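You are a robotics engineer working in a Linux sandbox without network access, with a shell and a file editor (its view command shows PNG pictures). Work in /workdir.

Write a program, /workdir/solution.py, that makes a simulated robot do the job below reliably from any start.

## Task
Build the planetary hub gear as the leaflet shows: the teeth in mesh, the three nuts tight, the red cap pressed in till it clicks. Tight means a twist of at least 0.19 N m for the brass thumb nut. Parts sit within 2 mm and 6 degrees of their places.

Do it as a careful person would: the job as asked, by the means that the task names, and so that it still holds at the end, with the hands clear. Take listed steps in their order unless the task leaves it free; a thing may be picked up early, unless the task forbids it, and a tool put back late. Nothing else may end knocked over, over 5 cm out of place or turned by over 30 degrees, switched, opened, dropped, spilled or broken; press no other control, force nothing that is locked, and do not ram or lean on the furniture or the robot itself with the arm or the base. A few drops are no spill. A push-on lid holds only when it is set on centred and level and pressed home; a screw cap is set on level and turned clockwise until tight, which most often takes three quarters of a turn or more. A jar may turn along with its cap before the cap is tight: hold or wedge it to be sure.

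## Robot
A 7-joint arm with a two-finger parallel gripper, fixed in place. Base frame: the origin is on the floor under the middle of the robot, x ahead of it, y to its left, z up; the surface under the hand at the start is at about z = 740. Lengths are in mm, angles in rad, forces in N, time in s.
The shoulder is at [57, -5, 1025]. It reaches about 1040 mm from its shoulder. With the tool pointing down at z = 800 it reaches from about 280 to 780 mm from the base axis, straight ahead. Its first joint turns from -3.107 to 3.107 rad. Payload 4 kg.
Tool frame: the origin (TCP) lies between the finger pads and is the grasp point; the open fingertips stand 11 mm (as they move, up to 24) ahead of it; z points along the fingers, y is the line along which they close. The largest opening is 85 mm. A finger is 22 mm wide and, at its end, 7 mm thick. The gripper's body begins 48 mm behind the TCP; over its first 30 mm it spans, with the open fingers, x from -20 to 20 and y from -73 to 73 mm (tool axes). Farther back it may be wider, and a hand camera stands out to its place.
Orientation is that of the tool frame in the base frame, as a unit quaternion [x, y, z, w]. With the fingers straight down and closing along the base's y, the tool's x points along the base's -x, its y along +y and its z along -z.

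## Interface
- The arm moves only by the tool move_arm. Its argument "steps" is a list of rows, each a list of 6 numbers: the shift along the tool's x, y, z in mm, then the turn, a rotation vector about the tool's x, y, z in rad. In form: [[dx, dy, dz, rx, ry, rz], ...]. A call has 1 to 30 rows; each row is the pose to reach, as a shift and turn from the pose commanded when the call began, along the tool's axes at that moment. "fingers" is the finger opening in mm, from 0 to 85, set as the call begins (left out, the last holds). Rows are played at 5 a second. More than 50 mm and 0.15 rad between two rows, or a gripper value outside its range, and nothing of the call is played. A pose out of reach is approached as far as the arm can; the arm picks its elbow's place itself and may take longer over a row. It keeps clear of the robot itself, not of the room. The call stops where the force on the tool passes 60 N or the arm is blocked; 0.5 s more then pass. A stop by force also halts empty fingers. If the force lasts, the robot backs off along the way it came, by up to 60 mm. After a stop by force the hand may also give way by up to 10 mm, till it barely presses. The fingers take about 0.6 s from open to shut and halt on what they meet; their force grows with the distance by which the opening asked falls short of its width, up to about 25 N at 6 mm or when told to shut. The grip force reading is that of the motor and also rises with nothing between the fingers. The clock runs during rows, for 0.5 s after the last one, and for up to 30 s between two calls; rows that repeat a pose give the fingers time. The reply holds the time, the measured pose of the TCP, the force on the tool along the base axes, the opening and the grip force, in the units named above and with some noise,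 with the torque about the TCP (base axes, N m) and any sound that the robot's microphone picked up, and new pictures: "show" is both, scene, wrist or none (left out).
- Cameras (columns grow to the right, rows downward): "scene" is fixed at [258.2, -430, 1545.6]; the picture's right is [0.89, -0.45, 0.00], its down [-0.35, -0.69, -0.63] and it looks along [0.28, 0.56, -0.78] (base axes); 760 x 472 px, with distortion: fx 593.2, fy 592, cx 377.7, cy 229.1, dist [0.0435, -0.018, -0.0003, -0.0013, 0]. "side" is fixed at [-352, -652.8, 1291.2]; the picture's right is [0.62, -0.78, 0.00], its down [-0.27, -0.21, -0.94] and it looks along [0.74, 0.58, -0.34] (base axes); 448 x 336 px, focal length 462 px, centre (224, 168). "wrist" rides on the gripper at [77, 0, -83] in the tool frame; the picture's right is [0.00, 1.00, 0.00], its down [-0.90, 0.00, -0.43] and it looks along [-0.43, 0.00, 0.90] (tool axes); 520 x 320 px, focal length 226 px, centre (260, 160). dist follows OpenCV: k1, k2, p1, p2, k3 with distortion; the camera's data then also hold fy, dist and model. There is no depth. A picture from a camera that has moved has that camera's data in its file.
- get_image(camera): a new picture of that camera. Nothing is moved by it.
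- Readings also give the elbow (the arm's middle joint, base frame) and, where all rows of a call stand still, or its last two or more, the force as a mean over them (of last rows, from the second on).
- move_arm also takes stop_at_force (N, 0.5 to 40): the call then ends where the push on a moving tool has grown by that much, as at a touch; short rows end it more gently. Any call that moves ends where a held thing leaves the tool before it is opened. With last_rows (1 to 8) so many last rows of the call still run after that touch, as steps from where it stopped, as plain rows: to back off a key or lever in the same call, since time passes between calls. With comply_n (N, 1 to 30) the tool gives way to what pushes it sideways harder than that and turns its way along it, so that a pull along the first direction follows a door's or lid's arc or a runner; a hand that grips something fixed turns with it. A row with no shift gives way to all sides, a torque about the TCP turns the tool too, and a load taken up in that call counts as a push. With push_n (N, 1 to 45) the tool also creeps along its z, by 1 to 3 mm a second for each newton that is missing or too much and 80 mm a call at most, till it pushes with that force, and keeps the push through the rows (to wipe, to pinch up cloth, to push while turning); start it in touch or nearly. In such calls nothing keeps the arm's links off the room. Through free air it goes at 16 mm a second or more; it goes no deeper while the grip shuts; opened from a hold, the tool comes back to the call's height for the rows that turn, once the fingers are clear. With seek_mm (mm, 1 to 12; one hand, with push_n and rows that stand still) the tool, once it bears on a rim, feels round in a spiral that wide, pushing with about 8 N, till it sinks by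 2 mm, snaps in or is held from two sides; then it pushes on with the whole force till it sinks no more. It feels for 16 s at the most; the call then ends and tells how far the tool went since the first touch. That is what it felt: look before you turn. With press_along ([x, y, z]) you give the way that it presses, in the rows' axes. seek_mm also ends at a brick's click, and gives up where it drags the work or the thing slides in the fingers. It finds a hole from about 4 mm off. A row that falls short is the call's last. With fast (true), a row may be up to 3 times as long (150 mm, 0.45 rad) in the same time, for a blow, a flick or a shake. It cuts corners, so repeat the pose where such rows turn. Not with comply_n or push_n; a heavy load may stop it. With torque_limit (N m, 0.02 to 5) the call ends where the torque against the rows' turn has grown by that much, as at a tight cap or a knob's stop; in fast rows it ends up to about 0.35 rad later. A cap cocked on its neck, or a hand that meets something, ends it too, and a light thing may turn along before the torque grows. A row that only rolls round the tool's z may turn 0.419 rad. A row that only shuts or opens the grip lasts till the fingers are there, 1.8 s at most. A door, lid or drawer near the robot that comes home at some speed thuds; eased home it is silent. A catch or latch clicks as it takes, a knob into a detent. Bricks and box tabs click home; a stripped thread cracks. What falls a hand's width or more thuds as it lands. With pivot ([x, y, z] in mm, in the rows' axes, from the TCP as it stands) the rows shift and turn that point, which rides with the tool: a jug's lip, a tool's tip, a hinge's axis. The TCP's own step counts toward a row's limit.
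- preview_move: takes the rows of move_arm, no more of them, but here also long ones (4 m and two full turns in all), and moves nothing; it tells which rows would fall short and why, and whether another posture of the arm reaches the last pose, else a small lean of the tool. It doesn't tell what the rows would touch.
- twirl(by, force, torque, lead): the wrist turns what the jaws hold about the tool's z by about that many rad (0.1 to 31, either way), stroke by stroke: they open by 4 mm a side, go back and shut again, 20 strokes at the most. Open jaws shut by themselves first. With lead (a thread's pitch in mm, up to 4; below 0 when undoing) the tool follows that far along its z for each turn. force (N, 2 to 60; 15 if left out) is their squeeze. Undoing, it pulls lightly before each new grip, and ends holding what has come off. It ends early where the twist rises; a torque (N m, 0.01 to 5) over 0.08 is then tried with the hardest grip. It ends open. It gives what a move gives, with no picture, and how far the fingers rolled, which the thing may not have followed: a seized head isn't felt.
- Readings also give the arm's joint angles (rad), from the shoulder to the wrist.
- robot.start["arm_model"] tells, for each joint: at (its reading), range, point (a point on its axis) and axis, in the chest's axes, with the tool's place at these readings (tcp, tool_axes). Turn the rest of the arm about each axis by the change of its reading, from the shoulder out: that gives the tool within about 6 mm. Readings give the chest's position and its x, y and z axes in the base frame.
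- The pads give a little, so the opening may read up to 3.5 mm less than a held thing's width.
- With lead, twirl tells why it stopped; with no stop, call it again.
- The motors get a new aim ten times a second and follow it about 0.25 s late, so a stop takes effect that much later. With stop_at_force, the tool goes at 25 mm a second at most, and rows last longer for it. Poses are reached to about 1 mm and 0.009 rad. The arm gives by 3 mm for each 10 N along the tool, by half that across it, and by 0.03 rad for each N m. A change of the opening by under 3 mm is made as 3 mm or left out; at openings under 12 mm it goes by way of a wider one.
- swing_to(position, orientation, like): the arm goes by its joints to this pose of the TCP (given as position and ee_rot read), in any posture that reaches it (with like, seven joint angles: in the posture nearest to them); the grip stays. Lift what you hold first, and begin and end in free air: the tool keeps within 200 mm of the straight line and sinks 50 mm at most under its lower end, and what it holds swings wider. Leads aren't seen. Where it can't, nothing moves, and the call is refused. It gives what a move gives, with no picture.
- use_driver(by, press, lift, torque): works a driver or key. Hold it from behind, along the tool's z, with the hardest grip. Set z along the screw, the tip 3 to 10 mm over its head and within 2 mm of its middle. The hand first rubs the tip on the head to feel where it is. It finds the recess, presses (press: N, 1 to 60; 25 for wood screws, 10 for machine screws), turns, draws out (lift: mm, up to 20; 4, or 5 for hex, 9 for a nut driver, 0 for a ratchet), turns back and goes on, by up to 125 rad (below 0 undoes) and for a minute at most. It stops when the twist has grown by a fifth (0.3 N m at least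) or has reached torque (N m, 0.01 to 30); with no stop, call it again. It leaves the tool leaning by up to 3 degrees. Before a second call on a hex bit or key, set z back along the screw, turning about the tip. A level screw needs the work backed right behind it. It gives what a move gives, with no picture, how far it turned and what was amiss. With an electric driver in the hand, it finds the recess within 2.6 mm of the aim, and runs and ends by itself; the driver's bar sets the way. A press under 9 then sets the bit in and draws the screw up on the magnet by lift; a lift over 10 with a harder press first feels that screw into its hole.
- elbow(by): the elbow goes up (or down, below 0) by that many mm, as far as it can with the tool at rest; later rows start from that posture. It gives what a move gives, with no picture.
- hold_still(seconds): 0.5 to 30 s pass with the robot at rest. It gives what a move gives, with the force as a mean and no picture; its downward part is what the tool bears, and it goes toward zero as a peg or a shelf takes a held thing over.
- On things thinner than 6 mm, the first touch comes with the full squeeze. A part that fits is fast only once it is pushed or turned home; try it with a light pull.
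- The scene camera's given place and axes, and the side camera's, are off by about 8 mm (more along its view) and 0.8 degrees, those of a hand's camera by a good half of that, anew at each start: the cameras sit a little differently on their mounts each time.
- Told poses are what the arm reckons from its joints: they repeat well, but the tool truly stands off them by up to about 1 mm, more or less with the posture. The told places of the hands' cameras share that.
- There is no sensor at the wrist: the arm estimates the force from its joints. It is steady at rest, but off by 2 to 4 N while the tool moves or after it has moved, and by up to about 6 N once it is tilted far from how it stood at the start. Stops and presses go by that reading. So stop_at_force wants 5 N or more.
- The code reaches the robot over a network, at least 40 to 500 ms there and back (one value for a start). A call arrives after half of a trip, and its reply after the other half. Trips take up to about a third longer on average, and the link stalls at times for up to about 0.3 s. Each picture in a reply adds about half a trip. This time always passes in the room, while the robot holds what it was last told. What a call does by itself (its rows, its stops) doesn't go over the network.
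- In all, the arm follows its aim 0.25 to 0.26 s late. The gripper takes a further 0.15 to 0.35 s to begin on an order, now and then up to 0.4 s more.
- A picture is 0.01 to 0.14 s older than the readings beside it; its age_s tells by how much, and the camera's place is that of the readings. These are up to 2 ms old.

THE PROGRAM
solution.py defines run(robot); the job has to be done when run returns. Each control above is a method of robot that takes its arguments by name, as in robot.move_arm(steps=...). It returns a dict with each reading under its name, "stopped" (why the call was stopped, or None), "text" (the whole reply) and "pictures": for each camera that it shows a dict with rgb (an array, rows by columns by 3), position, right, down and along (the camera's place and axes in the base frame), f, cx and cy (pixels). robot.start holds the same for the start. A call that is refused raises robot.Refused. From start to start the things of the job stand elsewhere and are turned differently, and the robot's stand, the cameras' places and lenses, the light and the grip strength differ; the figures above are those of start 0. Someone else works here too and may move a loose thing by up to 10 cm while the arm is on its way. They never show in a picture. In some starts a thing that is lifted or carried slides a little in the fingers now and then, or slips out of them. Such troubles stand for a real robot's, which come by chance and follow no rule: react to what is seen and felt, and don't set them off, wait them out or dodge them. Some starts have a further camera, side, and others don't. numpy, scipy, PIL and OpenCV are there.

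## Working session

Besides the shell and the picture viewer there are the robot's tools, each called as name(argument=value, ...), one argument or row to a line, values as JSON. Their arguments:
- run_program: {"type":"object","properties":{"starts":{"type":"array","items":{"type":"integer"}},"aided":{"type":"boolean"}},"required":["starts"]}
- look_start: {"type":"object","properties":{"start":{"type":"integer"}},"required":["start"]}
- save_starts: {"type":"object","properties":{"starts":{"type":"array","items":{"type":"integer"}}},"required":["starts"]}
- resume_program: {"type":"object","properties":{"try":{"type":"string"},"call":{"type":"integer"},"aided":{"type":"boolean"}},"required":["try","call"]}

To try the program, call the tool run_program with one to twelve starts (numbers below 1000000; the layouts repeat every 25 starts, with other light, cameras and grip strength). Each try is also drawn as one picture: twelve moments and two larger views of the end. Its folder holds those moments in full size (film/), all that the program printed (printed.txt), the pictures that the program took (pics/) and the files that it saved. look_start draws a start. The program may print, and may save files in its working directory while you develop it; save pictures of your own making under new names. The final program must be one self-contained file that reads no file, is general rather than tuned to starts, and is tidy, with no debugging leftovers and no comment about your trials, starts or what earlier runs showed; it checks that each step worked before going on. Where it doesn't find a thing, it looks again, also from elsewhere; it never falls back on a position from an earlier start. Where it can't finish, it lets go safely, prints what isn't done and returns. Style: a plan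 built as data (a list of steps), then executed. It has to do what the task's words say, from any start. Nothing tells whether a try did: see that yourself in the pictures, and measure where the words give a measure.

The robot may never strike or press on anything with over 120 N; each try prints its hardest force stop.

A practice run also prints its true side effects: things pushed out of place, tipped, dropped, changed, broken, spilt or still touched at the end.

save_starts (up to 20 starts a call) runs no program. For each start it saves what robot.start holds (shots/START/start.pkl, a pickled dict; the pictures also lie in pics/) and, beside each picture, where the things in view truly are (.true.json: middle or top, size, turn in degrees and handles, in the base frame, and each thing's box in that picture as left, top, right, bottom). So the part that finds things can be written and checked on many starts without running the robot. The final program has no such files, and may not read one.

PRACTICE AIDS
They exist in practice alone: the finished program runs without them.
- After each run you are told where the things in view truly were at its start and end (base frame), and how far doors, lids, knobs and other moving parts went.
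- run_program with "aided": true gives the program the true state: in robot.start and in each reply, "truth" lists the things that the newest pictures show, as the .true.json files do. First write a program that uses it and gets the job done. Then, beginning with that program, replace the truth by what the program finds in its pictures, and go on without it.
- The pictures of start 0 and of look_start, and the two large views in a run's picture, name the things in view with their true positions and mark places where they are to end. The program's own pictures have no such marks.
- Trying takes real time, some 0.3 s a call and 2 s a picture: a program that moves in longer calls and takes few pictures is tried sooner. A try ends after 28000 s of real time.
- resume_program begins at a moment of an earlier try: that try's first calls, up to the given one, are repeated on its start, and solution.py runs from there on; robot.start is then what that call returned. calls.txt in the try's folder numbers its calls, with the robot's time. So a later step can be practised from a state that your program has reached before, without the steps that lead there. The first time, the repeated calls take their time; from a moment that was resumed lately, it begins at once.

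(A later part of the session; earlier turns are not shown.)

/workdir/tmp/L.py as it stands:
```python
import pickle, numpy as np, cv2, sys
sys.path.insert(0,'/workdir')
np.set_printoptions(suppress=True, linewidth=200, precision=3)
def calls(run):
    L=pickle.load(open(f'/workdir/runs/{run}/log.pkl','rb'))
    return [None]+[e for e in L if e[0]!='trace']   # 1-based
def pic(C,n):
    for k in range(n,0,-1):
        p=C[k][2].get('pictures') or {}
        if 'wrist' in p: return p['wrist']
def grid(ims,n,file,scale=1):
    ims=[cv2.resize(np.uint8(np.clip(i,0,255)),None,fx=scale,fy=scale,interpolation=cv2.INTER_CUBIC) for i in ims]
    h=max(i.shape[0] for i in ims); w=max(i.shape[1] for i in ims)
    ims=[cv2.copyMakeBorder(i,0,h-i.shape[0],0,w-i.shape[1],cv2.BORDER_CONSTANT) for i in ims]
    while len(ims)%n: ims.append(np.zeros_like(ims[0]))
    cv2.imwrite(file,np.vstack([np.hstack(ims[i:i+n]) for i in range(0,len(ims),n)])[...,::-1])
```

```bash
cd /workdir; for s in 56 68; do echo "=== $s"; grep -nE "STEP|INJECTED|TROUBLE|STOPPED|CHANGED|LOCATE|grip |lowered|seat |stock|strays|put down|PRINT While look" runs/021_start$s/trace.txt | awk '/start nut 1/{f=1} f' | head -44 | cut -c1-230; done
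```

```text
=== 56
142:[384] STEP start nut 1 on its stud t 707.1 cpu 13.6
144:[389] grip nut [-0.58  0.26 27.5 ] 24.5 37.0 [-1.5, -0.5, 0.7] 0.0 0.0 0.0
145:[391] STOPPED stopped in row 7: the held thing left the tool; the commanded pose is now the measured one [553.4, 97.1, 810.9]
146:[391] TROUBLE a move ended early (stopped in row 7: the held thing left the tool; the commanded pose is now the measured one)
148:[393] STEP start nut 1 on its stud t 721.6 cpu 13.9
149:[399] LOCATE nut 1.97 [570.  87.] [584.6  69.3  10.5] [-0.54  0.77  0.34] ([585.0, 70.0, 11.0], 67, -126.0)
150:[402] grip nut [-5.69 -0.36 20.18] 24.5 36.9 [0.2, 0.0, 0.5] 2.05 0.0 1.05
151:[405] put down nut [630.  10.] -0.2 1.2 1.05 True
153:[412] grip nut [-0.18  0.04 27.1 ] 24.8 36.9 [0.2, -0.4, 0.7] 0.0 0.0 0.0
155:[418] lowered nut 0.49 [-0.13  0.08] [0.7, 0.3, 1.0]
157:[423] STEP start nut 2 on its stud t 785.2 cpu 16.0
159:[429] grip nut [-0.02 -0.37 26.8 ] 24.5 36.7 [-1.5, -0.3, 1.5] 0.52 0.0 0.0
160:[433] INJECTED nut False [569.7, 370.1, 809.1] 0.0
161:[433] TROUBLE a move ended early (stopped in row 1: the held thing left the tool)
163:[435] STEP start nut 2 on its stud t 806.9 cpu 16.2
164:[441] LOCATE nut 2.24 [585. 357.] [605.6 341.   12. ] [0. 0. 1.] ([606.0, 342.0, 11.0], 0, 178.0)
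165:[447] LOCATE nut 2.23 [606. 341.] [605.6 341.   11.5] [0. 0. 1.] ([606.0, 342.0, 11.0], 0, 178.0)
167:[452] grip nut [-0.19  0.09 26.9 ] 24.8 37.2 [-1.6, 0.2, 1.0] 0.0 0.0 0.0
169:[458] lowered nut 0.87 [0.13 0.23] [-2.6, -1.1, 5.5]
171:[463] STEP start nut 3 on its stud t 859.9 cpu 20.5
173:[469] grip nut [-10.05   0.31  27.65] 24.5 36.7 [-1.1, -1.2, -0.1] 0.78 0.6 0.6
174:[471] STOPPED stopped in row 4: the held thing left the tool; the commanded pose is now the measured one [785.8, -102.4, 811.1]
175:[471] TROUBLE a move ended early (stopped in row 4: the held thing left the tool; the commanded pose is now the measured one)
177:[473] STEP start nut 3 on its stud t 877.4 cpu 20.6
178:[479] LOCATE nut 2.14 [ 812. -105.] [ 858.5 -141.9   12. ] [ 0.  0. -1.] ([625.0, 222.0, 65.0], 0, 81.0)
179:PRINT While looking for a nut: the leaflet is in the way
180:[501] stock cap2.0@397,-64 nut2.7@565,244
181:[501] strays 0.10@560,270 0.14@630,285 0.59@860,-145
184:PRINT While looking for a nut: the leaflet is in the way
185:[512] LOCATE nut 0.8 [630. 285.] [615.7 223.6  58.5] [ 0.81 -0.41  0.42] ([625.0, 222.0, 65.0], 0, 81.0)
186:[518] LOCATE nut 1.09 [616. 224.] [616.8 226.9  60. ] [ 0.63 -0.33  0.71] ([625.0, 222.0, 65.0], 0, 81.0)
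187:[521] grip nut [-5.36  3.45 20.63] 23.9 37.1 [0.6, 0.5, 1.0] -1.3 0.45 1.05
188:[524] TROUBLE the nut does not come free
190:[525] STEP start nut 3 on its stud t 974.5 cpu 26.7
191:[531] LOCATE nut 1.35 [618. 228.] [615.4 223.3  63. ] [ 0.62 -0.17  0.77] ([621.0, 222.0, 65.0], 0, 82.0)
192:[534] grip nut [-3.84 -0.42 22.81] 24.8 36.8 [-0.2, -0.9, 1.5] -0.64 0.0 0.7
193:[537] TROUBLE the nut does not come free
195:[538] STEP start nut 3 on its stud t 999.3 cpu 28.7
196:[544] LOCATE nut 1.65 [615. 223.] [615.2 222.   65. ] [0.17 0.   0.98] ([617.0, 223.0, 65.0], 0, 83.0)
197:[547] grip nut [-0.37 -0.22 27.2 ] 24.8 36.0 [-0.9, -0.7, 2.1] -0.38 0.0 0.17
198:[550] TROUBLE the nut does not come free
200:[551] STEP start nut 3 on its stud t 1022.5 cpu 30.6
201:[572] stock nut9.0@615,222 cap2.0@397,-64 nut2.6@554,239
202:[572] strays 0.10@550,265 0.18@615,285 0.60@860,-145
=== 68
144:[393] STEP start nut 1 on its stud t 765.6 cpu 15.2
146:[398] grip nut [ 0.32 -0.08 27.  ] 24.0 33.4 [1.6, 2.6, 1.9] 0.0 0.0 0.0
148:[405] INJECTED nut False [640.2, 308.1, 844.1] 0.0
149:[405] TROUBLE a move ended early (stopped in row 1: the held thing left the tool)
151:[407] STEP start nut 1 on its stud t 787.6 cpu 15.4
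152:[413] LOCATE nut 0.5 [644. 289.] [670.6 282.8  68. ] [-0.13 -0.12 -0.98] ([606.0, -20.0, 11.0], 0, -175.0)
153:[434] stock nut3.0@457,-21 nut2.3@526,206 nut3.0@607,-21 nut2.3@519,227 cap2.0@737,163
154:[434] strays 0.13@465,-45 0.88@465,205 0.24@1010,20
156:[439] grip nut [ 0.31 -0.41 26.9 ] 24.8 33.6 [1.6, 0.4, 2.0] 0.0 0.0 0.0
158:[445] lowered nut 0.89 [0.14 0.57] [2.2, 1.0, 3.2]
160:[450] STEP start nut 2 on its stud t 864.5 cpu 18.6
162:[455] grip nut [ 0.39  0.2  27.1 ] 24.0 34.2 [0.2, 0.8, 0.2] 0.0 0.0 0.0
164:[461] lowered nut 0.79 [-0.25 -0.08] [0.4, 1.5, 3.6]
166:[466] STEP start nut 3 on its stud t 898.1 cpu 18.8
168:[472] grip nut [-0.38 -0.42 27.7 ] 13.2 33.3 [2.8, 2.1, 2.9] 1.3 0.0 0.0
169:[473] TROUBLE the fingers missed the nut
171:[474] STEP start nut 3 on its stud t 916.0 cpu 18.9
173:[480] grip nut [ 0.19  0.57 27.3 ] 12.8 33.8 [1.1, 0.9, 0.4] -1.82 0.0 0.0
174:[481] TROUBLE the fingers missed the nut
176:[482] STEP start nut 3 on its stud t 933.0 cpu 19.1
178:[488] grip nut [ 0.13  0.12 27.5 ] 13.6 33.9 [3.0, 1.1, 1.9] 1.56 0.0 0.0
179:[489] TROUBLE the fingers missed the nut
181:[490] STEP start nut 3 on its stud t 951.1 cpu 19.2
182:[511] stock nut2.3@516,222 cap2.0@738,163
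183:[511] strays 0.88@465,205 0.16@685,195 0.25@1010,20
185:[516] grip nut [-0.27  0.04 27.3 ] 13.6 33.9 [1.1, 1.3, 0.9] 0.0 0.0 0.0
186:[517] TROUBLE the fingers missed the nut
188:[518] STEP start nut 3 on its stud t 1002.1 cpu 20.4
189:[539] stock nut2.4@515,222 cap2.0@738,164
190:[539] strays 0.88@465,205 0.13@680,195 0.25@1010,20
192:[544] grip nut [-0.89  0.17 27.3 ] 13.2 33.6 [1.7, 0.2, 1.3] -0.26 0.0 0.0
193:[545] TROUBLE the fingers missed the nut
195:[546] STEP start nut 3 on its stud t 1050.4 cpu 21.7
196:[567] stock nut2.3@515,223 cap2.0@737,164
197:[567] strays 0.88@465,205 0.13@680,195 0.25@1010,20
199:[572] grip nut [-0.65 -0.23 26.6 ] 14.0 33.9 [1.6, 1.8, 0.7] 0.26 0.0 0.0
200:[573] TROUBLE the fingers missed the nut
202:[574] STEP start nut 3 on its stud t 1098.9 cpu 22.9
203:[595] stock nut2.3@515,224 cap2.0@737,164
204:[595] strays 0.88@465,205 0.14@685,195 0.25@1010,20
206:[600] grip nut [ 0.16 -0.01 27.4 ] 14.0 34.3 [1.5, -1.3, 0.9] -0.52 0.0 0.0
207:[601] TROUBLE the fingers missed the nut
209:[602] STEP start nut 3 on its stud t 1146.5 cpu 24.1
210:[623] stock nut2.3@513,223 cap2.0@736,164
```

```bash
cd /workdir; cat tmp/slips2.py; PYTHONPATH=$PYTHONPATH:tmp python3 tmp/slips2.py 2>&1 | tail -60 | cut -c1-170
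```

```text
from L import *
import glob,re
tot=0; res=[]
for d in sorted(glob.glob('runs/*/log.pkl')):
    run=d.split('/')[1]
    if run[:3] in ('018','019'): continue
    try: C=calls(run)
    except Exception as e: continue
    held=None; dist=0; grips=0; car=None; out=[]
    for k in range(1,len(C)):
        if len(C[k])<3 or not isinstance(C[k][2],dict): continue
        kw,r=C[k][1],C[k][2]
        if 'position' not in r: continue
        for t in r.get('truth') or []:
            if t['name'].endswith('planet carrier'): car=np.array(t['centre'][:2])
        p=np.array(r['position'])
        if held is not None: dist+=np.linalg.norm(p-last)
        last=p
        if r.get('stopped') and 'left the tool' in r['stopped'] and held is not None:
            out.append(f"c{k} w{held[2]:.0f} path{dist:.0f} dt{r['t']-held[3]:.1f} z{p[2]-740:.0f} car{np.linalg.norm(p[:2]-car) if car is not None else -1:.0f} from{np.linalg.norm(held[1][:2]-car) if car is not None else -1:.0f}")
            held=None
        if kw.get('fingers')==0 and r['finger_gap']>3 and held is None: held=(k,p,r['finger_gap'],r['t']); dist=0; grips+=1
        elif kw.get('fingers',0) and held is not None: held=None
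    tot+=grips
    if out: print(run,grips,' | '.join(out))
print(tot)
010_start1 1 c41 w13 path76 dt3.6 z98 car213 from226
010_start10 1 c42 w12 path353 dt6.7 z97 car74 from260
010_start13 2 c52 w12 path125 dt6.7 z98 car172 from241
010_start16 28 c302 w25 path85 dt2.9 z124 car411 from419
010_start18 5 c82 w10 path193 dt3.9 z121 car89 from222
010_start2 29 c41 w12 path70 dt3.9 z96 car282 from304
010_start6 1 c41 w12 path91 dt3.8 z96 car103 from151
010_start7 23 c48 w12 path94 dt3.4 z97 car148 from182 | c301 w35 path168 dt3.4 z101 car192 from325 | c341 w25 path18 dt1.4 z56 car174 from174 | c349 w25 path103 dt2.9 z12
011_start1 1 c61 w12 path432 dt9.2 z119 car192 from213
012_start11 12 c162 w25 path106 dt3.1 z105 car59 from130
015_start10 30 c326 w25 path100 dt3.3 z71 car143 from183
015_start18 27 c181 w20 path89 dt3.0 z72 car331 from398
017_start1 24 c303 w35 path56 dt3.2 z62 car329 from361
017_start14 8 c47 w13 path378 dt9.5 z73 car55 from188 | c71 w13 path236 dt14.5 z91 car95 from45 | c188 w13 path46 dt9.9 z80 car120 from136
017_start8 15 c66 w12 path231 dt16.1 z52 car100 from55
020_start26 19 c56 w13 path165 dt4.8 z92 car75 from213 | c326 w24 path10 dt1.0 z46 car210 from210
020_start29 22 c87 w12 path18 dt2.0 z43 car211 from211
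020_start30 18 c273 w20 path17 dt1.2 z57 car141 from141 | c350 w20 path65 dt2.6 z105 car142 from143
020_start33 13 c235 w25 path50 dt2.5 z77 car145 from145 | c282 w24 path4 dt1.0 z31 car164 from165 | c306 w23 path8 dt1.1 z31 car158 from157
020_start37 29 c271 w25 path85 dt4.5 z92 car71 from109
020_start44 2 c64 w10 path134 dt4.0 z120 car61 from165
021_start50 13 c195 w25 path88 dt3.1 z84 car79 from137 | c248 w25 path115 dt3.1 z92 car19 from105 | c374 w25 path134 dt5.6 z93 car30 from111
021_start51 28 c424 w25 path197 dt15.2 z45 car151 from16
021_start52 18 c186 w25 path175 dt6.7 z93 car34 from102
021_start55 22 c359 w20 path66 dt3.1 z71 car150 from191 | c447 w14 path27 dt3.0 z99 car54 from53
021_start56 34 c353 w35 path74 dt3.1 z63 car318 from369 | c391 w24 path145 dt3.5 z71 car107 from162 | c471 w24 path57 dt2.9 z71 car339 from367
021_start58 32 c306 w25 path95 dt3.3 z108 car89 from140 | c366 w25 path99 dt3.1 z70 car344 from423 | c478 w25 path139 dt3.3 z69 car277 from391 | c519 w25 path18 dt1.7 z56
021_start60 30 c400 w20 path18 dt1.6 z59 car163 from163 | c627 w25 path94 dt2.9 z72 car109 from139
1487
```

```bash
cd /workdir; for s in 57 59 55; do echo "=== $s"; grep -nE "INJECTED|TROUBLE|CHANGED|LOCATE|grip |put down|PRINT While look" runs/021_start$s/trace.txt | awk '/INJECTED|TROUBLE/{f=1} f' | head -36 | cut -c1-190; done
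```

```text
=== 57
24:[93] INJECTED pin False [479.8, 512.7, 828.5] 0.0
25:[93] TROUBLE a move ended early (stopped in row 1: the held thing left the tool)
28:[101] LOCATE pin 0.95 [496. 526.] [525.9 553.9  22.5] [0.78 0.63 0.  ] ([525.0, 554.0, 23.0], 90, -49.0)
29:[107] LOCATE pin 0.99 [526. 554.] [525.8 553.9  21. ] [0.72 0.69 0.  ] ([525.0, 554.0, 23.0], 90, -49.0)
30:[110] grip pin [-8.81 -0.24 22.55] 9.9 25.1 [1.9, -2.6, 1.5] -0.11 1.05 1.05
32:[114] INJECTED pin False [473.0, 509.0, 795.8] 0.0
33:[114] TROUBLE a move ended early (stopped in row 1: the held thing left the tool)
36:[122] LOCATE pin 1.21 [501. 527.] [449.1 550.7   3. ] [0.78 0.63 0.  ] ([450.0, 550.0, 5.0], 90, 128.0)
37:[128] LOCATE pin 1.09 [449. 551.] [449.4 551.4   4. ] [0.78 0.63 0.  ] ([450.0, 550.0, 5.0], 90, 128.0)
38:[131] grip pin [-0.45 -0.06 19.8 ] 9.9 24.6 [1.5, -1.5, 0.1] -0.28 0.0 0.0
39:[134] put down pin [390. 530.] -0.1 1.2 0.0 False
40:[143] LOCATE pin 1.06 [390. 530.] [394.7 532.8   4. ] [-0.59  0.8   0.  ] ([393.0, 532.0, 5.0], 90, -143.0)
41:[146] grip pin [ 3.46 -0.53 23.98] 9.9 25.6 [2.3, -0.5, 0.6] 1.2 -0.52 1.05
42:[149] put down pin [330. 550.] -0.3 1.2 1.05 True
44:[156] grip pin [-0.11  0.34 33.2 ] 9.9 25.1 [1.1, -0.5, 1.1] 0.0 0.0 0.0
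52:[179] grip pin [-3.41  0.3  34.07] 9.9 25.2 [1.0, -0.6, -0.2] 0.0 0.15 0.15
53:[182] put down pin [470. 470.] -0.0 0.0 0.15 True
55:[189] grip pin [ 0.21 -0.6  33.  ] 9.9 24.5 [1.6, -0.5, 0.8] 0.0 0.0 0.0
63:[212] grip pin [ 0.33 -0.71 32.3 ] 9.9 25.3 [0.6, 0.4, 0.5] 0.0 0.0 0.0
73:[231] grip washer [ 0.23  0.07 19.8 ] 26.1 25.2 [1.2, 0.3, 0.1] -0.32 0.0 0.0
80:[246] grip washer [-8.96 -0.37 21.09] 26.1 24.7 [2.0, 0.2, 0.8] -0.4 0.3 0.3
87:[261] grip washer [ 0.15 -0.07 20.  ] 26.1 25.0 [1.8, 0.9, 0.3] -0.14 0.0 0.0
94:[276] grip washer [-0.48  0.26 20.7 ] 26.1 24.9 [0.4, 0.0, -0.7] -0.23 0.0 0.0
95:[280] INJECTED washer False [592.8, 307.3, 828.9] 0.0
96:[280] TROUBLE a move ended early (stopped in row 1: the held thing left the tool)
99:[288] LOCATE washer 2.05 [588. 288.] [598.4 293.5  33. ] [0. 0. 1.] ([597.0, 294.0, 32.0], 0, -70.0)
101:[294] grip washer [-10.72   1.68  23.28] 25.2 24.7 [0.1, -1.6, 7.0] 0.0 1.05 1.05
114:[315] TROUBLE the washer does not sit in its place
123:[328] LOCATE washer 1.74 [643. 328.] [656.9 342.9  16. ] [0. 0. 1.] ([657.0, 343.0, 16.0], 180, -38.0)
128:[336] TROUBLE the hand does not get to its place
136:[347] TROUBLE the hand does not get to its place
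141:[355] TROUBLE the fingers met something on the way to the washer
150:[385] TROUBLE the hand does not get to its place
159:[417] TROUBLE something is in the hand's way
166:[446] TROUBLE the fingers met something on the way to the washer
172:[472] TROUBLE something is in the hand's way
=== 59
61:[180] INJECTED washer True [551.4, 72.7, 849.5] 0.0
62:[180] TROUBLE a move ended early (stopped in row 1: the held thing left the tool)
71:[194] LOCATE washer 1.65 [550.  53.] [551.8  63.2  26. ] [0.42 0.7  0.57] ([552.0, 63.0, 26.0], 124, 51.0)
72:[196] TROUBLE the fingers met something on the way to the washer
75:[203] LOCATE washer 1.59 [552.  63.] [552.1  63.1  26. ] [0.42 0.7  0.57] ([552.0, 63.0, 26.0], 124, 50.0)
76:[205] TROUBLE the fingers met something on the way to the washer
79:[212] LOCATE washer 1.55 [552.  63.] [552.1  62.9  26. ] [0.48 0.72 0.5 ] ([552.0, 63.0, 26.0], 124, 50.0)
81:[216] grip washer [-1.99 -2.11 21.65] 0.0 26.4 [0.8, 0.5, -0.4] 0.52 0.9 1.05
82:[217] TROUBLE the fingers missed the washer
88:[247] LOCATE washer 1.91 [552.  63.] [577.   69.4  17. ] [0. 0. 1.] ([577.0, 69.0, 16.0], 180, -156.0)
89:[253] LOCATE washer 1.79 [577.  69.] [577.1  69.4  17. ] [0. 0. 1.] ([577.0, 69.0, 16.0], 180, -156.0)
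91:[257] TROUBLE something is in the hand's way
96:[265] TROUBLE something is in the hand's way
101:[274] TROUBLE the fingers met something on the way to the washer
108:[302] TROUBLE something is in the hand's way
115:[331] TROUBLE the fingers met something on the way to the washer
122:[359] TROUBLE something is in the hand's way
130:[389] TROUBLE something is in the hand's way
135:[397] grip washer [-9.17  0.45 21.14] 26.1 32.7 [-1.2, 1.2, -1.7] 0.44 0.3 0.3
144:[432] TROUBLE something is in the hand's way
150:[459] TROUBLE the fingers met something on the way to the washer
156:[486] TROUBLE the fingers met something on the way to the washer
162:[512] TROUBLE the fingers met something on the way to the washer
168:[538] TROUBLE something is in the hand's way
174:[564] TROUBLE the fingers met something on the way to the washer
180:[592] TROUBLE the fingers met something on the way to the washer
187:[617] TROUBLE a move ended early (stopped in row 4: the force on the tool passed its limit at 60 N (the readings are from after the stop); the commanded pose is now the measured one)
193:[643] TROUBLE the fingers met something on the way to the washer
199:[671] TROUBLE the fingers met something on the way to the washer
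205:[698] TROUBLE the fingers met something on the way to the washer
212:[726] TROUBLE something is in the hand's way
=== 55
40:[129] INJECTED pin False [501.7, 116.9, 836.1] 0.0
41:[129] TROUBLE a move ended early (stopped in row 1: the held thing left the tool)
44:[137] CHANGED pin 0.46 [632.2 179.8  14.5] [-0.94  0.33  0.  ] ([630.0, 148.0, 25.0], 0, -88.0)
45:[143] LOCATE pin 1.07 [495. 136.] [494.  142.8   4. ] [-0.37  0.93  0.  ] ([493.0, 143.0, 5.0], 90, 22.0)
46:[146] grip pin [ 3.29 -0.07 23.82] 9.9 27.2 [2.6, 0.0, 1.0] 1.64 -0.52 1.05
47:[151] put down pin [550. 290.] 1.1 -1.2 1.05 True
49:[158] grip pin [-0.2  -0.12 33.  ] 9.9 27.0 [0.5, -0.5, 1.5] 0.0 0.0 0.0
50:[162] INJECTED pin False [510.5, 109.9, 835.7] 0.0
51:[162] TROUBLE a move ended early (stopped in row 1: the held thing left the tool)
54:[170] CHANGED pin 0.43 [637.8 179.   16.5] [-0.94  0.33  0.  ] ([630.0, 148.0, 25.0], 0, -88.0)
55:[176] LOCATE pin 0.53 [515. 129.] [552.1  96.   14.5] [-0.37  0.93  0.  ] ([576.0, 125.0, 25.0], 0, -75.0)
64:PRINT While looking for a pin: the leaflet is in the way
65:[218] LOCATE pin 0.52 [ 375. -250.] [ 400.4 -212.8   15.5] [ 0.19 -0.74  0.64] ([576.0, 125.0, 25.0], 0, -75.0)
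66:[224] CHANGED pin 0.42 [637.8 178.4  14.5] [-0.94  0.33  0.  ] ([630.0, 148.0, 25.0], 0, -88.0)
67:[230] LOCATE pin 0.95 [575. 195.] [563.8 181.9   2.5] [0.66 0.75 0.  ] ([564.0, 183.0, 5.0], 90, -40.0)
68:[233] grip pin [ 6.81  0.59 18.09] 44.0 27.1 [0.4, -1.7, 3.5] -1.33 0.0 0.0
69:[236] put down pin [610. 270.] 0.0 -1.2 0.0 False
70:[245] LOCATE pin 1.12 [610. 270.] [611.  269.2   2.5] [0.45 0.89 0.  ] ([611.0, 270.0, 5.0], 90, -26.0)
71:[248] grip pin [-0.05 -0.24 19.7 ] 9.6 27.1 [1.7, -2.0, 0.2] 0.65 0.0 0.0
72:[251] put down pin [590. 330.] -0.1 -1.2 0.0 False
73:[260] LOCATE pin 1.03 [590. 330.] [590.8 330.6   4. ] [-0.83  0.56 -0.09] ([590.0, 331.0, 5.0], 90, -127.0)
74:[263] grip pin [ 2.96 -0.23 24.21] 9.6 25.9 [1.7, -0.1, 2.9] 1.99 -0.52 1.05
75:[267] put down pin [530. 330.] 1.3 -1.2 1.05 True
77:[274] grip pin [ 0.26 -0.04 33.3 ] 9.9 27.0 [-0.2, 0.5, -0.2] 0.0 0.0 0.0
85:[291] grip washer [-0.19  0.03 20.7 ] 25.9 27.0 [1.2, -0.4, -1.3] 0.04 0.0 0.0
92:[306] grip washer [-9.08  0.24 21.58] 25.9 26.4 [0.8, -1.6, 0.3] -0.07 0.3 0.3
99:[321] grip washer [ 0.38 -0.35 20.5 ] 25.9 26.7 [0.0, -1.8, 1.1] 0.16 0.0 0.0
106:[336] grip washer [-0.22  0.02 20.6 ] 25.9 27.4 [0.8, -0.5, 2.8] 0.26 0.0 0.0
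113:[357] grip planet [ 0.37 -0.3  27.8 ] 20.0 26.6 [2.5, 0.4, 2.4] 0.0 0.0 0.0
115:[359] TROUBLE a move ended early (stopped in row 4: the held thing left the tool; the commanded pose is now the measured one)
118:[367] LOCATE planet 1.14 [628. -46.] [636.6 -82.5  12. ] [0. 0. 1.] ([637.0, -82.0, 12.0], 0, -159.0)
119:[373] LOCATE planet 1.07 [637. -82.] [636.6 -82.5  11.5] [0. 0. 1.] ([637.0, -82.0, 12.0], 0, -159.0)
121:[378] grip planet [ 0.44 -0.11 27.7 ] 20.0 26.7 [2.1, 1.5, 0.7] 0.52 0.0 0.0
129:[400] grip planet [-0.13  0.68 27.5 ] 19.2 26.7 [1.5, 0.2, 0.0] 0.0 0.0 0.0
137:[421] grip planet [ 0.4   0.02 27.9 ] 20.0 26.5 [2.3, 0.3, -0.7] 0.0 0.0 0.0
140:[428] INJECTED planet False [622.8, 89.9, 838.5] 0.0
```

```bash
cd /workdir; cat src/b_outline.py; cat src/b_see.py
```

```text
def slope_of(image):
    down, across = np.gradient(cv2.GaussianBlur(image, (0, 0), 1.0))
    return down + 1j * across


def plan_spectra(view, colour, z, xs, ys):
    """On a level plane: where a colour shows, and edges with their doubled direction; as Fourier spectra."""
    red, green, blue = np.moveaxis(np.log(view.rgb + 8), 2, 0)
    layers = [cv2.erode(view.open, np.ones((5, 5)), borderValue=0), colour, green, 3 * (red - green), 3 * (blue - green)]
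    usable, colour, *channels = view.from_above(layers, z, xs, ys)
    edges = sum(slope_of(channel) ** 2 for channel in channels)
    edges *= usable / (abs(edges) + 0.06 * np.sqrt(abs(edges)) + 1e-9)
    return np.fft.rfft2([colour * usable, edges.real, edges.imag])


def outline_spectra(view, kind, middle, axis, pitch, size):
    """The filters that answer to a part's body and edges, seen on the level plane through its middle."""
    rim = spokes(axis, 24)

    def drawn(radius, *heights):
        rays = np.vstack([middle + (z - kind.height / 2) * axis + radius * rim for z in heights]) - view.place
        flat = view.place[:2] - middle[:2] + rays[:, :2] * (middle[2] - view.place[2]) / rays[:, 2:]
        corners = cv2.convexHull(np.int32((flat[:, ::-1] / pitch + size // 2) * 48 + 16))
        return cv2.fillConvexPoly(np.zeros((3 * size, 3 * size), np.uint8), corners, 1, shift=4) > 0

    order = 1 if (view.place - middle) @ axis > 0 else -1
    faces = np.zeros((3 * size, 3 * size), np.uint8)
    for k, (radius, *ends) in enumerate(kind.profile[::order]):
        faces[drawn(radius, *ends)] = 2 * k + 1
        faces[drawn(radius, ends[::order][1])] = 2 * k + 2
    if kind.bore:
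        far, near = (drawn(kind.bore, z) for z in (0, kind.height)[::order])
        faces[near] = faces.max() + 1
        faces[near & far] = 0
    areas = [cv2.resize(np.float32(faces == k), (size, size), interpolation=cv2.INTER_AREA) for k in range(faces.max() + 1)]
    body, slopes = 1 - areas[0], np.array([slope_of(area) for area in areas + areas[:1]])
    halo = cv2.GaussianBlur(body, (0, 0), max(2.5 / pitch, 1.5)) * (1 - body)
    edges = (slopes ** 2 / (abs(slopes) + 1e-9)).sum(0) / abs(slopes).sum()
    filters = [body / body.sum() - 0.6 * halo / halo.sum(), 1.5 * edges.real, 1.5 * edges.imag]
    return np.fft.rfft2(np.fft.ifftshift(filters, (1, 2))).conj()


def match_outline(views, colours, kind, middle, axes, reach, heights, floor, solids, size=96):
    """Tries a part at every place near `middle`, with each of the axes, clear of the bench and of solids.

    Returns the best score, with its middle and axis.
    """
    pitch = 2 * (reach + 1.25 * np.hypot(kind.radius, kind.height / 2) + 4) / size
    offsets = (np.arange(size) - size // 2) * pitch
    xs, ys = middle[0] + offsets, middle[1] + offsets
    places = np.stack(np.meshgrid(xs, ys, indexing="ij"), -1)
    inside = norm(places[:, :, None] - solids[:, :2]) < solids[:, 2] - kind.bore
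    headroom = heights[:, None, None] - np.where(inside, solids[:, 3], floor).max(2, initial=floor)
    allowed = (norm(places - middle[:2]) <= reach) & (headroom > min(kind.radius, kind.height / 2) - 4)
    plans = np.array([[plan_spectra(v, c, z, xs, ys) for v, c in zip(views, colours)] for z in heights], np.complex64)
    best = (-9.0, middle, axes[0])
    for axis in axes:
        filters = np.array([outline_spectra(view, kind, middle, axis, pitch, size) for view in views], np.complex64)
        scores = np.fft.irfft2((plans * filters).sum((1, 2))) / len(views) + 0.06 * (abs(headroom - kind.depth(axis[2])) < 3)
        scores[~allowed | (heights - kind.depth(axis[2]) < floor - 3)[:, None, None]] = -9
        level, *cell = np.unravel_index(scores.argmax(), scores.shape)
        if scores.max() > best[0]:
            best = (float(scores.max()), np.r_[places[tuple(cell)], heights[level]], axis)
    return best


def directions(spacing):
    """Unit vectors in all directions, about so far apart."""
    return np.array([[*polar(np.sin(tilt), turn), np.cos(tilt)]
                     for tilt in np.linspace(0, np.pi, 2 * round(np.pi / 2 / spacing) + 1)
                     for turn in np.linspace(0, 2 * np.pi, max(1, round(2 * np.pi * np.sin(tilt) / spacing)), False)])


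def fit_outline(views, colours, kind, near, floor, solids):
    """The score, middle and axis of a part that lies anyhow near a place."""
    coarse, fine = directions(0.39), directions(0.085)
    coarse = coarse[coarse[:, 2] >= kind.least_upright]

    def match(middle, axes, reach, heights):
        return match_outline(views, colours, kind, middle, axes, reach, heights, floor, solids)

    _, middle, _ = match(np.r_[near, floor + 15], coarse, 65, floor + np.arange(1.0, 85, 4))
    score, middle, axis = match(middle, coarse, 12, middle[2] + np.arange(-15, 15.1, 2.5))
    for _ in range(3):
        before, (score, middle, axis) = score, match(middle, fine[fine @ axis > 0.96], 5, middle[2] + np.arange(-4, 4.1))
        if score < before + 0.02:
            break
    return score, middle, axis


# ---------------------------------------------------------------- seeing

class View:
    """A wrist picture with its camera. `mount` corrects the told place and axes of the camera."""

    def __init__(self, picture, mount):
        self.focal = picture["f"]
        self.centre = np.array([picture["cx"], picture["cy"]]) - 0.5
        rgb = picture["rgb"]
        if picture.get("dist") is not None:
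            lens = np.array([[self.focal, 0, self.centre[0]], [0, self.focal, self.centre[1]], [0, 0, 1]])
            rgb = cv2.undistort(rgb, lens, np.array(picture["dist"], float))
        self.rgb = rgb.astype(np.float32)
        self.layers = {}
        self.open = np.ones(rgb.shape[:2], np.uint8)
        axes = np.array([picture["right"], picture["down"], picture["along"]]).T
        self.told_axes = Rotation.from_matrix(axes).as_matrix()
        self.told_place = np.array(picture["position"], float)
        self.remount(mount)

    def remount(self, mount):
        self.place = self.told_place + self.told_axes @ mount[:3]
        self.axes = self.told_axes @ Rotation.from_rotvec(mount[3:6]).as_matrix()

    def project(self, points):
        local = (points - self.place) @ self.axes
        return local[..., :2] / np.maximum(local[..., 2:], 1.0) * self.focal + self.centre

    def on_plane(self, pixels, z):
        flat = (pixels - self.centre) / self.focal
        rays = np.concatenate([flat, np.ones_like(flat[..., :1])], -1) @ self.axes.T
        return self.place[:2] + rays[..., :2] * (z - self.place[2]) / np.minimum(rays[..., 2:], -0.05)

    def hide(self, points):
        """Marks the picture of a convex body as not to be used."""
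        hull = cv2.convexHull(np.clip(self.project(points), -2000, 2000).astype(np.int32))
        cv2.fillConvexPoly(self.open, hull, 0)

    def read(self, layer, pixels):
        return map_coordinates(layer, [pixels[..., 1], pixels[..., 0]], order=1, output=float)

    def shows(self, pixels):
        return self.read(self.open, pixels) > 0.99

    def from_above(self, layers, z, xs, ys):
        """Resamples picture layers on a level grid; rows follow x and columns y."""
        grid = np.stack(np.meshgrid(xs, ys, [z], indexing="ij"), -1)[:, :, 0]
        pixels = self.project(grid).astype(np.float32)
        return [cv2.remap(np.float32(layer), pixels, None, cv2.INTER_LINEAR) for layer in layers]

    def layer(self, name):
        """A picture layer in which things of the named colour are bright."""
        if name not in self.layers:
            red, green, blue = np.moveaxis(self.rgb + 12, 2, 0)
            ratios = {"grey": (red + green + blue) / 3, "warm": red / blue, "red": red / green, "blue": blue / red}
            self.layers[name] = 100 * np.log(ratios[name])
        return self.layers[name]


@dataclass
class Rim:
    """A level circular edge of a part; `sign` is +1 where the inside is brighter in `layer`.

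    With `facing` only the arc counts whose outer wall looks to the camera (+1) or away from it (-1).
    """
    radius: float
    z: float
    layer: str
    sign: int
    offset: tuple = (0.0, 0.0)      # distance and angle from the part's axis
    facing: int = 0

    def centre(self, pose):
        return pose[:2] + polar(self.offset[0], self.offset[1] + pose[2])

    def count(self):
        return int(np.clip(5 * self.radius, 20, 120))


def edge_slopes(view, rim, centres, floor, offsets):
    """The brightness step across a rim, for each centre, point of the rim and radial offset."""
    rays = circle((0, 0), 1.0, 0.0, rim.count())
    base = np.c_[centres, np.full(len(centres), floor + rim.z)]
    pixels = view.project(base[:, None, None] + rays[None, :, None] * (rim.radius + offsets)[:, None])
    levels = view.read(view.layer(rim.layer), pixels)
    outward = (view.place[:2] - centres) @ rays[:, :2].T - rim.radius
    return pixels, -rim.sign * levels, view.shows(pixels).all(-1) & (rim.facing * outward >= 0)


def coarse_fit(view, rims, pose, floor, reach):
    """Tries shifts of the pose on a grid and returns the one at which the rims stand out most."""
    steps = np.arange(-reach, reach + 0.01, max(0.5, reach / 12))
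    shifts = np.stack(np.meshgrid(steps, steps), -1).reshape(-1, 2)
    span = max(0.7, reach / 14)
    score = np.zeros(len(shifts))
    for rim in rims:
        _, levels, seen = edge_slopes(view, rim, rim.centre(pose) + shifts, floor, np.array([-span, span]))
        score += (np.clip(levels[..., 1] - levels[..., 0], -25, 25) * seen).mean(1) * np.sqrt(rim.count())
    return pose + np.r_[shifts[score.argmax()], 0]


def edge_pixels(view, rim, pose, floor, width=1.3):
    """The picture points of a rim near where the pose puts it, and how many were looked for."""
    centre = rim.centre(pose)
    grain = norm(np.r_[centre, floor + rim.z] - view.place) / view.focal / 4
    offsets = np.arange(-round(width / grain) - 5, round(width / grain) + 6) * grain
    pixels, levels, seen = (a[0] for a in edge_slopes(view, rim, centre[None], floor, offsets))
    slope = gaussian_filter1d(levels, 2, axis=1, order=1) * 4
    peak, row = slope[:, 4:-4].argmax(1) + 4, np.arange(len(slope))
    before, top, after = slope[row, peak - 1], slope[row, peak], slope[row, peak + 1]
    part = 0.5 * (before - after) / np.minimum(before - 2 * top + after, -1e-6)
    found = pixels[row, peak] + part[:, None] * (pixels[row, peak + 1] - pixels[row, peak])
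    return found[seen & (top > 3) & (top >= before) & (top >= after)], int(seen.sum())


def rim_misses(view, rim, pixels, pose, floor):
    return norm(view.on_plane(pixels, floor + rim.z) - rim.centre(pose)) - rim.radius


def fit_rims(view, rims, pose, floor, reach=3.0, turn_doubt=1e-4):
    """Fits x, y and turn of a part to its rims. Returns the pose and the share of rim that agrees."""
    guess = np.r_[pose, 0.0][:3]
    pose = coarse_fit(view, rims, guess, floor, reach)
    for width in (1.6, 1.0):
        edges = [edge_pixels(view, rim, pose, floor, width) for rim in rims]

        def misses(x):
            return [rim_misses(view, rim, pixels, x[:3], floor) - swell
                    for rim, (pixels, _), swell in zip(rims, edges, x[3:])]

        def costs(x):
            return np.concatenate(misses(x) + [x[3:] * 2, (x[:2] - pose[:2]) * 0.02, [(x[2] - guess[2]) / turn_doubt * 0.1]])

        best = least_squares(costs, np.r_[pose, np.zeros(len(rims))], loss="soft_l1", f_scale=0.12,
                             x_scale=np.r_[1, 1, 0.02, np.ones(len(rims))]).x
        pose = best[:3]
    agreeing = sum((abs(m) < 0.45).sum() for m in misses(best))
    wanted = max(sum(seen for _, seen in edges), 0.3 * sum(rim.count() for rim in rims))
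    return pose, agreeing / wanted


def fit_turned(view, rims, pose, floor):
    """Like fit_rims, for a threefold part whose place is known well and whose turn is not."""
    turns, span = pose[2] + np.arange(-THIRD / 2, THIRD / 2, 0.02), np.array([-1.5, 1.5])
    contrast = sum(np.diff(edge_slopes(view, rim, np.array([rim.centre(np.r_[pose[:2], t]) for t in turns]),
                                       floor, span)[1]).mean((1, 2)) for rim in rims)
    return fit_rims(view, rims, np.r_[pose[:2], turns[contrast.argmax()]], floor, 1.0, 0.1)


def tooth_phase(view, centre, z, radii, teeth):
    """The angle of a bright tooth, and how clearly the pattern of that many teeth shows (0 to 1)."""
    count = teeth * 12
    angles = np.arange(count) * 2 * np.pi / count
    pixels = view.project(np.array([circle(centre, r, z, count) for r in np.linspace(*radii, 4)]))
    seen = view.shows(pixels).all(0)
    levels = view.read(view.layer("grey"), pixels).mean(0)
    trend = gaussian_filter1d(levels * seen, 8, mode="wrap") / (gaussian_filter1d(seen * 1.0, 8, mode="wrap") + 1e-6)
    ripple = (levels - trend) * seen
    wave = (ripple * np.exp(1j * teeth * angles)).sum()
    return np.angle(wave) / teeth, abs(wave) / (np.sqrt((ripple ** 2).sum() * seen.sum() / 2) + 1e-6)


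def bench_colour(views):
    """The commonest hue in some views of the bench, as log red/green and log blue/green."""
    logs = np.log(np.concatenate([cv2.blur(v.rgb, (5, 5))[v.open > 0][::7] for v in views]) + 4)
    hues = logs[:, [0, 2]] - logs[:, [1]]
    hue = np.median(hues, 0)
    for radius in (0.15, 0.08, 0.05):
        hue = np.median(hues[norm(hues - hue) < radius], 0)
    return hue


def colour_layers(view, bench_hue):
    """For each named colour a layer from 0 to 1, and the log brightness beside the bench's."""
    logs = np.log(cv2.GaussianBlur(view.rgb, (0, 0), 0.6) + 4)
    red, blue = np.moveaxis(logs[..., [0, 2]] - logs[..., [1]] - bench_hue, 2, 0)
    plain = (np.hypot(red, blue) < 0.07) & (view.open > 0)
    light = logs[..., 1] - np.median(logs[..., 1][plain] if plain.sum() > 500 else logs[..., 1])

    def over(value, low, high):
        return np.clip((value - low) / (high - low), 0, 1)

    warmth, white = red - blue, over(view.rgb.min(2), 225, 245)
    glare = np.maximum(white, over(light, 0.25, 0.38))
    layers = {
        "bench": over(np.hypot(red, blue), 0.12, 0.07) * over(light, -0.85, -0.6) * (1 - white),
        "red": over(red, 0.5, 0.65) * over(blue, -0.5, -0.35),
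        "blue": over(warmth, -0.2, -0.35),
        "yellow": over(blue, -0.17, -0.27),
        "cream": over(warmth, 0.2, 0.27) * over(warmth, 0.55, 0.45) * over(light, -0.7, -0.5),
        "steel": np.maximum(over(warmth, 0.07, 0.13) * over(blue, -0.25, -0.17) * over(light, -0.9, -0.6), glare),
        "black": over(light, -0.45, -0.7) * over(np.hypot(red, blue), 0.4, 0.3),
    }
    ridges = cv2.morphologyEx(light, cv2.MORPH_TOPHAT, cv2.getStructuringElement(cv2.MORPH_ELLIPSE, (17, 17)))
    gaudy = np.max([layers[name] for name in ("red", "blue", "yellow")], 0)
    layers["gleam"] = over(ridges, 0.15, 0.4) * over(light, -0.5, -0.2) * (1 - gaudy)
    layers["light"], layers["shine"], layers["bronze"] = light, light - blue, np.maximum(layers["yellow"], glare)
    return {name: np.float32(layer) for name, layer in layers.items()}


def changes(view, before, z):
    """Where a picture differs from an earlier one from nearly the same place, from 0 to 1."""
    pixels = np.dstack(np.meshgrid(*map(np.arange, view.open.shape[::-1])))
    same = before.project(np.dstack([view.on_plane(pixels, z), np.full(view.open.shape, z)]))
    now, then = (np.log(cv2.GaussianBlur(rgb, (0, 0), 0.8) + 10)
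                 for rgb in (view.rgb, cv2.remap(before.rgb, np.float32(same), None, cv2.INTER_LINEAR)))
    then += np.median(now - then)
    step = np.maximum(now - cv2.dilate(then, np.ones((3, 3))), cv2.erode(then, np.ones((3, 3))) - now).max(2)
    return cv2.morphologyEx(np.clip((step - 0.05) / 0.1, 0, 1), cv2.MORPH_CLOSE, np.ones((5, 5)))


def cream_patches(view, layers):
    """The convex outlines of the cream patches in a picture: the leaflet and the pin block."""
    cream = cv2.morphologyEx(np.uint8(layers["cream"] > 0.5) & view.open, cv2.MORPH_OPEN, np.ones((3, 3)))
    cream = cv2.morphologyEx(cream, cv2.MORPH_CLOSE, np.ones((5, 5)))
    for outline in cv2.findContours(cream, cv2.RETR_EXTERNAL, cv2.CHAIN_APPROX_SIMPLE)[0]:
        hull = cv2.convexHull(outline)
        if cv2.contourArea(outline) > max(400, 0.6 * cv2.contourArea(hull)):
            yield hull[:, 0]


def leaflet_mask(view, layers, floor):
    """The part of the picture that the leaflet covers: a cream patch far wider than the pin block."""
    mask = np.zeros_like(view.open)
    for hull in cream_patches(view, layers):
        if min(cv2.minAreaRect(np.float32(view.on_plane(hull * 1.0, floor)))[1]) > 95:
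            cv2.fillConvexPoly(mask, hull, 1)
    return mask


def spot_pin_block(view, layers, floor):
    """The three sockets of the pin block as (score, xy), if all of the block shows."""
    for hull in cream_patches(view, layers):
        corners = cv2.boxPoints(cv2.minAreaRect(np.float32(view.on_plane(hull * 1.0, floor + 14))))
        short, long = sorted((corners[1] - corners[0], corners[2] - corners[1]), key=norm)
        misfit = abs(norm(long) - BLOCK_LENGTH) + abs(norm(short) - BLOCK_WIDTH)
        if misfit < 22:
            yield from ((2 - misfit / 22, corners.mean(0) + k * PIN_PITCH * long / norm(long)) for k in (-1, 0, 1))


# What each upright part looks like, as tests on circles (radius, height) round its axis.
# A test wants the mean of a layer on the first circle, less that on the second, to reach a value.
LOOKS = {
    "carrier": [("steel", (57, 12), None, 0.7), ("light", (59, 12), (67, 11), 0.2), ("steel", (20, 15), None, 0.5),
                ("bench", (80, 0), None, 0.5)],
    "ring": [("black", (59, 19), None, 0.85), ("light", (67, 19), (59, 19), 0.35), ("bench", (20, 0), None, 0.5)],
    "cover": [("blue", (43, 5), None, 0.75), ("blue", (43, 5), (52, 5), 0.6), ("blue", (26, 5), None, 0.6)],
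    "cap": [("red", (10, 14), None, 0.85), ("red", (12.5, 14), (17.5, 14), 0.5), ("bench", (24, 14), None, 0.35)],
    "nut": [("yellow", (8, 22), None, 0.85), ("light", (4.6, 22), (1, 22), 0.45), ("yellow", (10, 22), (15, 22), 0.5),
            ("bench", (20, 22), None, 0.35)],
    "sun": [("yellow", (7.5, 24), None, 0.8), ("light", (7.2, 24), (3.3, 24), 0.6), ("yellow", (12, 14), None, 0.8),
            ("bench", (26, 14), None, 0.4)],
    "planet": [("steel", (8, 24), None, 0.65), ("light", (7.5, 24), (3.3, 24), 0.6), ("steel", (13, 14), None, 0.6),
               ("bench", (30, 14), None, 0.4)],
    "washer": [("bronze", (9, 17), None, 0.85), ("shine", (9, 17), (2.5, 17), 0.17), ("shine", (10.5, 17), (15.5, 17), 0.26),
               ("yellow", (2.5, 17), None, 0.5), ("yellow", (21, 10), None, 0.7)],
}


def spot_parts(view, bench_hue, floor, kinds):
    """Finds upright parts of the given kinds; returns (score, kind, xy), best first."""
    layers = colour_layers(view, bench_hue)
    usable = view.open & (1 - leaflet_mask(view, layers, floor))
    found = [(score, "pin", xy) for score, xy in spot_pin_block(view, layers, floor) if "pin" in kinds]
    for kind in (k for k in kinds if k in LOOKS):
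        key, (radius, z), _, _ = LOOKS[kind][0]
        scale = view.focal / (view.place[2] - floor - z)
        stride = max(1, int(scale * (2.5 if radius > 40 else 1.2)))
        near = cv2.blur(layers[key] * usable, (int(2.4 * radius * scale),) * 2)[::stride, ::stride] > 0.08
        places = view.on_plane(np.argwhere(near)[:, ::-1] * float(stride), floor + z)
        score = np.zeros(len(places))
        for name, *rounds, wanted in LOOKS[kind]:
            value = np.zeros(len(places))
            for sign, (r, height) in zip((1, -1), filter(None, rounds)):
                pixels = view.project(circle((0, 0), r, floor + height, 20) + np.c_[places, 0 * score][:, None])
                seen = view.read(usable, pixels)
                value += sign * (view.read(layers[name], pixels) * seen).sum(1) / (seen.sum(1) + 1e-6)
                value[seen.mean(1) < 0.6] = -9
            score += value / wanted / len(LOOKS[kind])
            places, score = places[value >= wanted], score[value >= wanted]
        while len(places):
            same = norm(places - places[score.argmax()]) < max(18, radius)
            best = same & (score > 0.97 * score.max())
            found.append((float(score.max()), kind, places[best].mean(0)))
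            places, score = places[~same], score[~same]
    return sorted(found, key=lambda item: -item[0])
```

```bash
cd /workdir; grep -nE "INJECTED|TROUBLE|CHANGED|LOCATE|grip |put down|PRINT While look|stock|strays" runs/021_start55/trace.txt | awk '/INJECTED planet/{f=1} f' | head -30 | cut -c1-220; cat tmp/kv.py tmp/L.py
```

```text
140:[428] INJECTED planet False [622.8, 89.9, 838.5] 0.0
141:[428] TROUBLE a move ended early (stopped in row 1: the held thing left the tool)
150:[442] CHANGED planet 0.98 [606.   89.1  37. ] [-1.    0.08  0.  ] ([606.0, 90.0, 37.0], 93, 90.0)
151:[445] grip planet [20.59 -4.86 34.97] 14.1 26.3 [0.6, 0.0, 1.2] 1.32 0.0 0.0
153:[447] TROUBLE a move ended early (stopped in row 1: the held thing left the tool; the commanded pose is now the measured one)
162:[461] CHANGED planet 1.02 [607.   95.2  37.5] [-1.    0.08  0.  ] ([607.0, 96.0, 37.0], 91, 85.0)
163:[464] grip planet [-20.77  -4.73  35.32] 14.1 27.1 [1.2, -0.7, 1.1] 1.31 0.0 0.0
164:[468] INJECTED planet False [564.8, 87.7, 861.1] 0.0
165:[468] TROUBLE a move ended early (stopped in row 1: the held thing left the tool)
174:[482] CHANGED planet 0.37 [617.2  84.8  28. ] [-0.47 -0.53 -0.71] ([577.0, 126.0, 29.0], 0, 90.0)
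175:[488] LOCATE planet 0.63 [565.  83.] [585.4 116.9  48. ] [ 0.84  0.33 -0.42] ([577.0, 126.0, 29.0], 0, 90.0)
176:[494] LOCATE planet 0.6 [585. 117.] [588.4 120.6  46. ] [ 0.62  0.54 -0.57] ([577.0, 126.0, 29.0], 0, 90.0)
177:[515] stock planet2.4@475,202 planet2.2@456,241 planet1.4@436,280 sun1.2@481,5 nut2.3@614,-254 cap2.0@544,-273 sun2.6@820,-144 nut2.3@619,-126 cover1.6@755,434 nut2.5@736,-171
178:[515] strays 0.11@395,295 0.13@440,310 0.29@880,360
185:PRINT While looking for a planet: the leaflet is in the way
186:[536] LOCATE planet 0.64 [440. 310.] [410.2 258.9  21.5] [ 0.98  0.17 -0.09] ([410.0, 259.0, 21.0], 90, 102.0)
187:[542] LOCATE planet 0.86 [410. 259.] [410.2 258.7  21. ] [ 0.96  0.25 -0.09] ([410.0, 259.0, 21.0], 90, 102.0)
188:[545] grip planet [ 0.05  4.77 35.11] 14.1 26.9 [0.6, 0.3, 0.7] 1.19 0.0 0.0
189:[550] put down planet [330. 290.] -0.0 -1.2 0.0 False
190:[558] LOCATE planet 0.8 [330. 290.] [330.1 290.   21. ] [-0.37 -0.92  0.09] ([330.0, 290.0, 21.0], 90, -21.0)
191:[564] LOCATE planet 0.79 [330. 290.] [330.1 290.1  21. ] [-0.37 -0.92  0.09] ([330.0, 290.0, 21.0], 90, -21.0)
192:[567] grip planet [-4.97 -0.53 15.91] 41.3 26.6 [0.0, -0.3, 0.1] 0.37 0.0 0.0
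193:[570] put down planet [390. 370.] 13.2 -1.2 0.0 False
194:[579] LOCATE planet 0.68 [390. 370.] [390.  372.2  20. ] [-0.94  0.33  0.  ] ([390.0, 373.0, 21.0], 90, -111.0)
195:[585] LOCATE planet 0.7 [390. 372.] [390.1 372.3  20. ] [-0.94  0.33  0.  ] ([390.0, 373.0, 21.0], 90, -111.0)
196:[606] stock planet2.4@476,202 planet2.3@456,240 planet2.2@436,279 sun1.2@481,6 nut2.5@736,-171 nut2.2@614,-255 cap2.0@544,-273 nut2.4@619,-126 cover1.6@755,434 sun2.6@821,-143
197:[606] strays 0.30@390,370 0.15@440,315 0.28@880,360
204:[624] LOCATE planet 0.68 [390. 370.] [390.1 372.4  20. ] [-0.94  0.33  0.  ] ([390.0, 373.0, 21.0], 90, -111.0)
205:[630] LOCATE planet 0.7 [390. 372.] [390.1 372.4  20. ] [-0.94  0.33  0.  ] ([390.0, 373.0, 21.0], 90, -111.0)
206:PRINT While looking for a planet: the leaflet is in the way
from L import *
ims=[]
for a in sys.argv[1:]:
    run,call=a.split(':'); K=pickle.load(open(f'runs/{run}/kept.pkl','rb'))
    k=[k for k in K if k['call']==int(call)][0]
    ims+=[v['rgb'] for v in k['views']]
grid(ims,3,'tmp/a.png')
import pickle, numpy as np, cv2, sys
sys.path.insert(0,'/workdir')
np.set_printoptions(suppress=True, linewidth=200, precision=3)
def calls(run):
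    L=pickle.load(open(f'/workdir/runs/{run}/log.pkl','rb'))
    return [None]+[e for e in L if e[0]!='trace']   # 1-based
def pic(C,n):
    for k in range(n,0,-1):
        p=C[k][2].get('pictures') or {}
        if 'wrist' in p: return p['wrist']
def grid(ims,n,file,scale=1):
    ims=[cv2.resize(np.uint8(np.clip(i,0,255)),None,fx=scale,fy=scale,interpolation=cv2.INTER_CUBIC) for i in ims]
    h=max(i.shape[0] for i in ims); w=max(i.shape[1] for i in ims)
    ims=[cv2.copyMakeBorder(i,0,h-i.shape[0],0,w-i.shape[1],cv2.BORDER_CONSTANT) for i in ims]
    while len(ims)%n: ims.append(np.zeros_like(ims[0]))
    cv2.imwrite(file,np.vstack([np.hstack(ims[i:i+n]) for i in range(0,len(ims),n)])[...,::-1])
```

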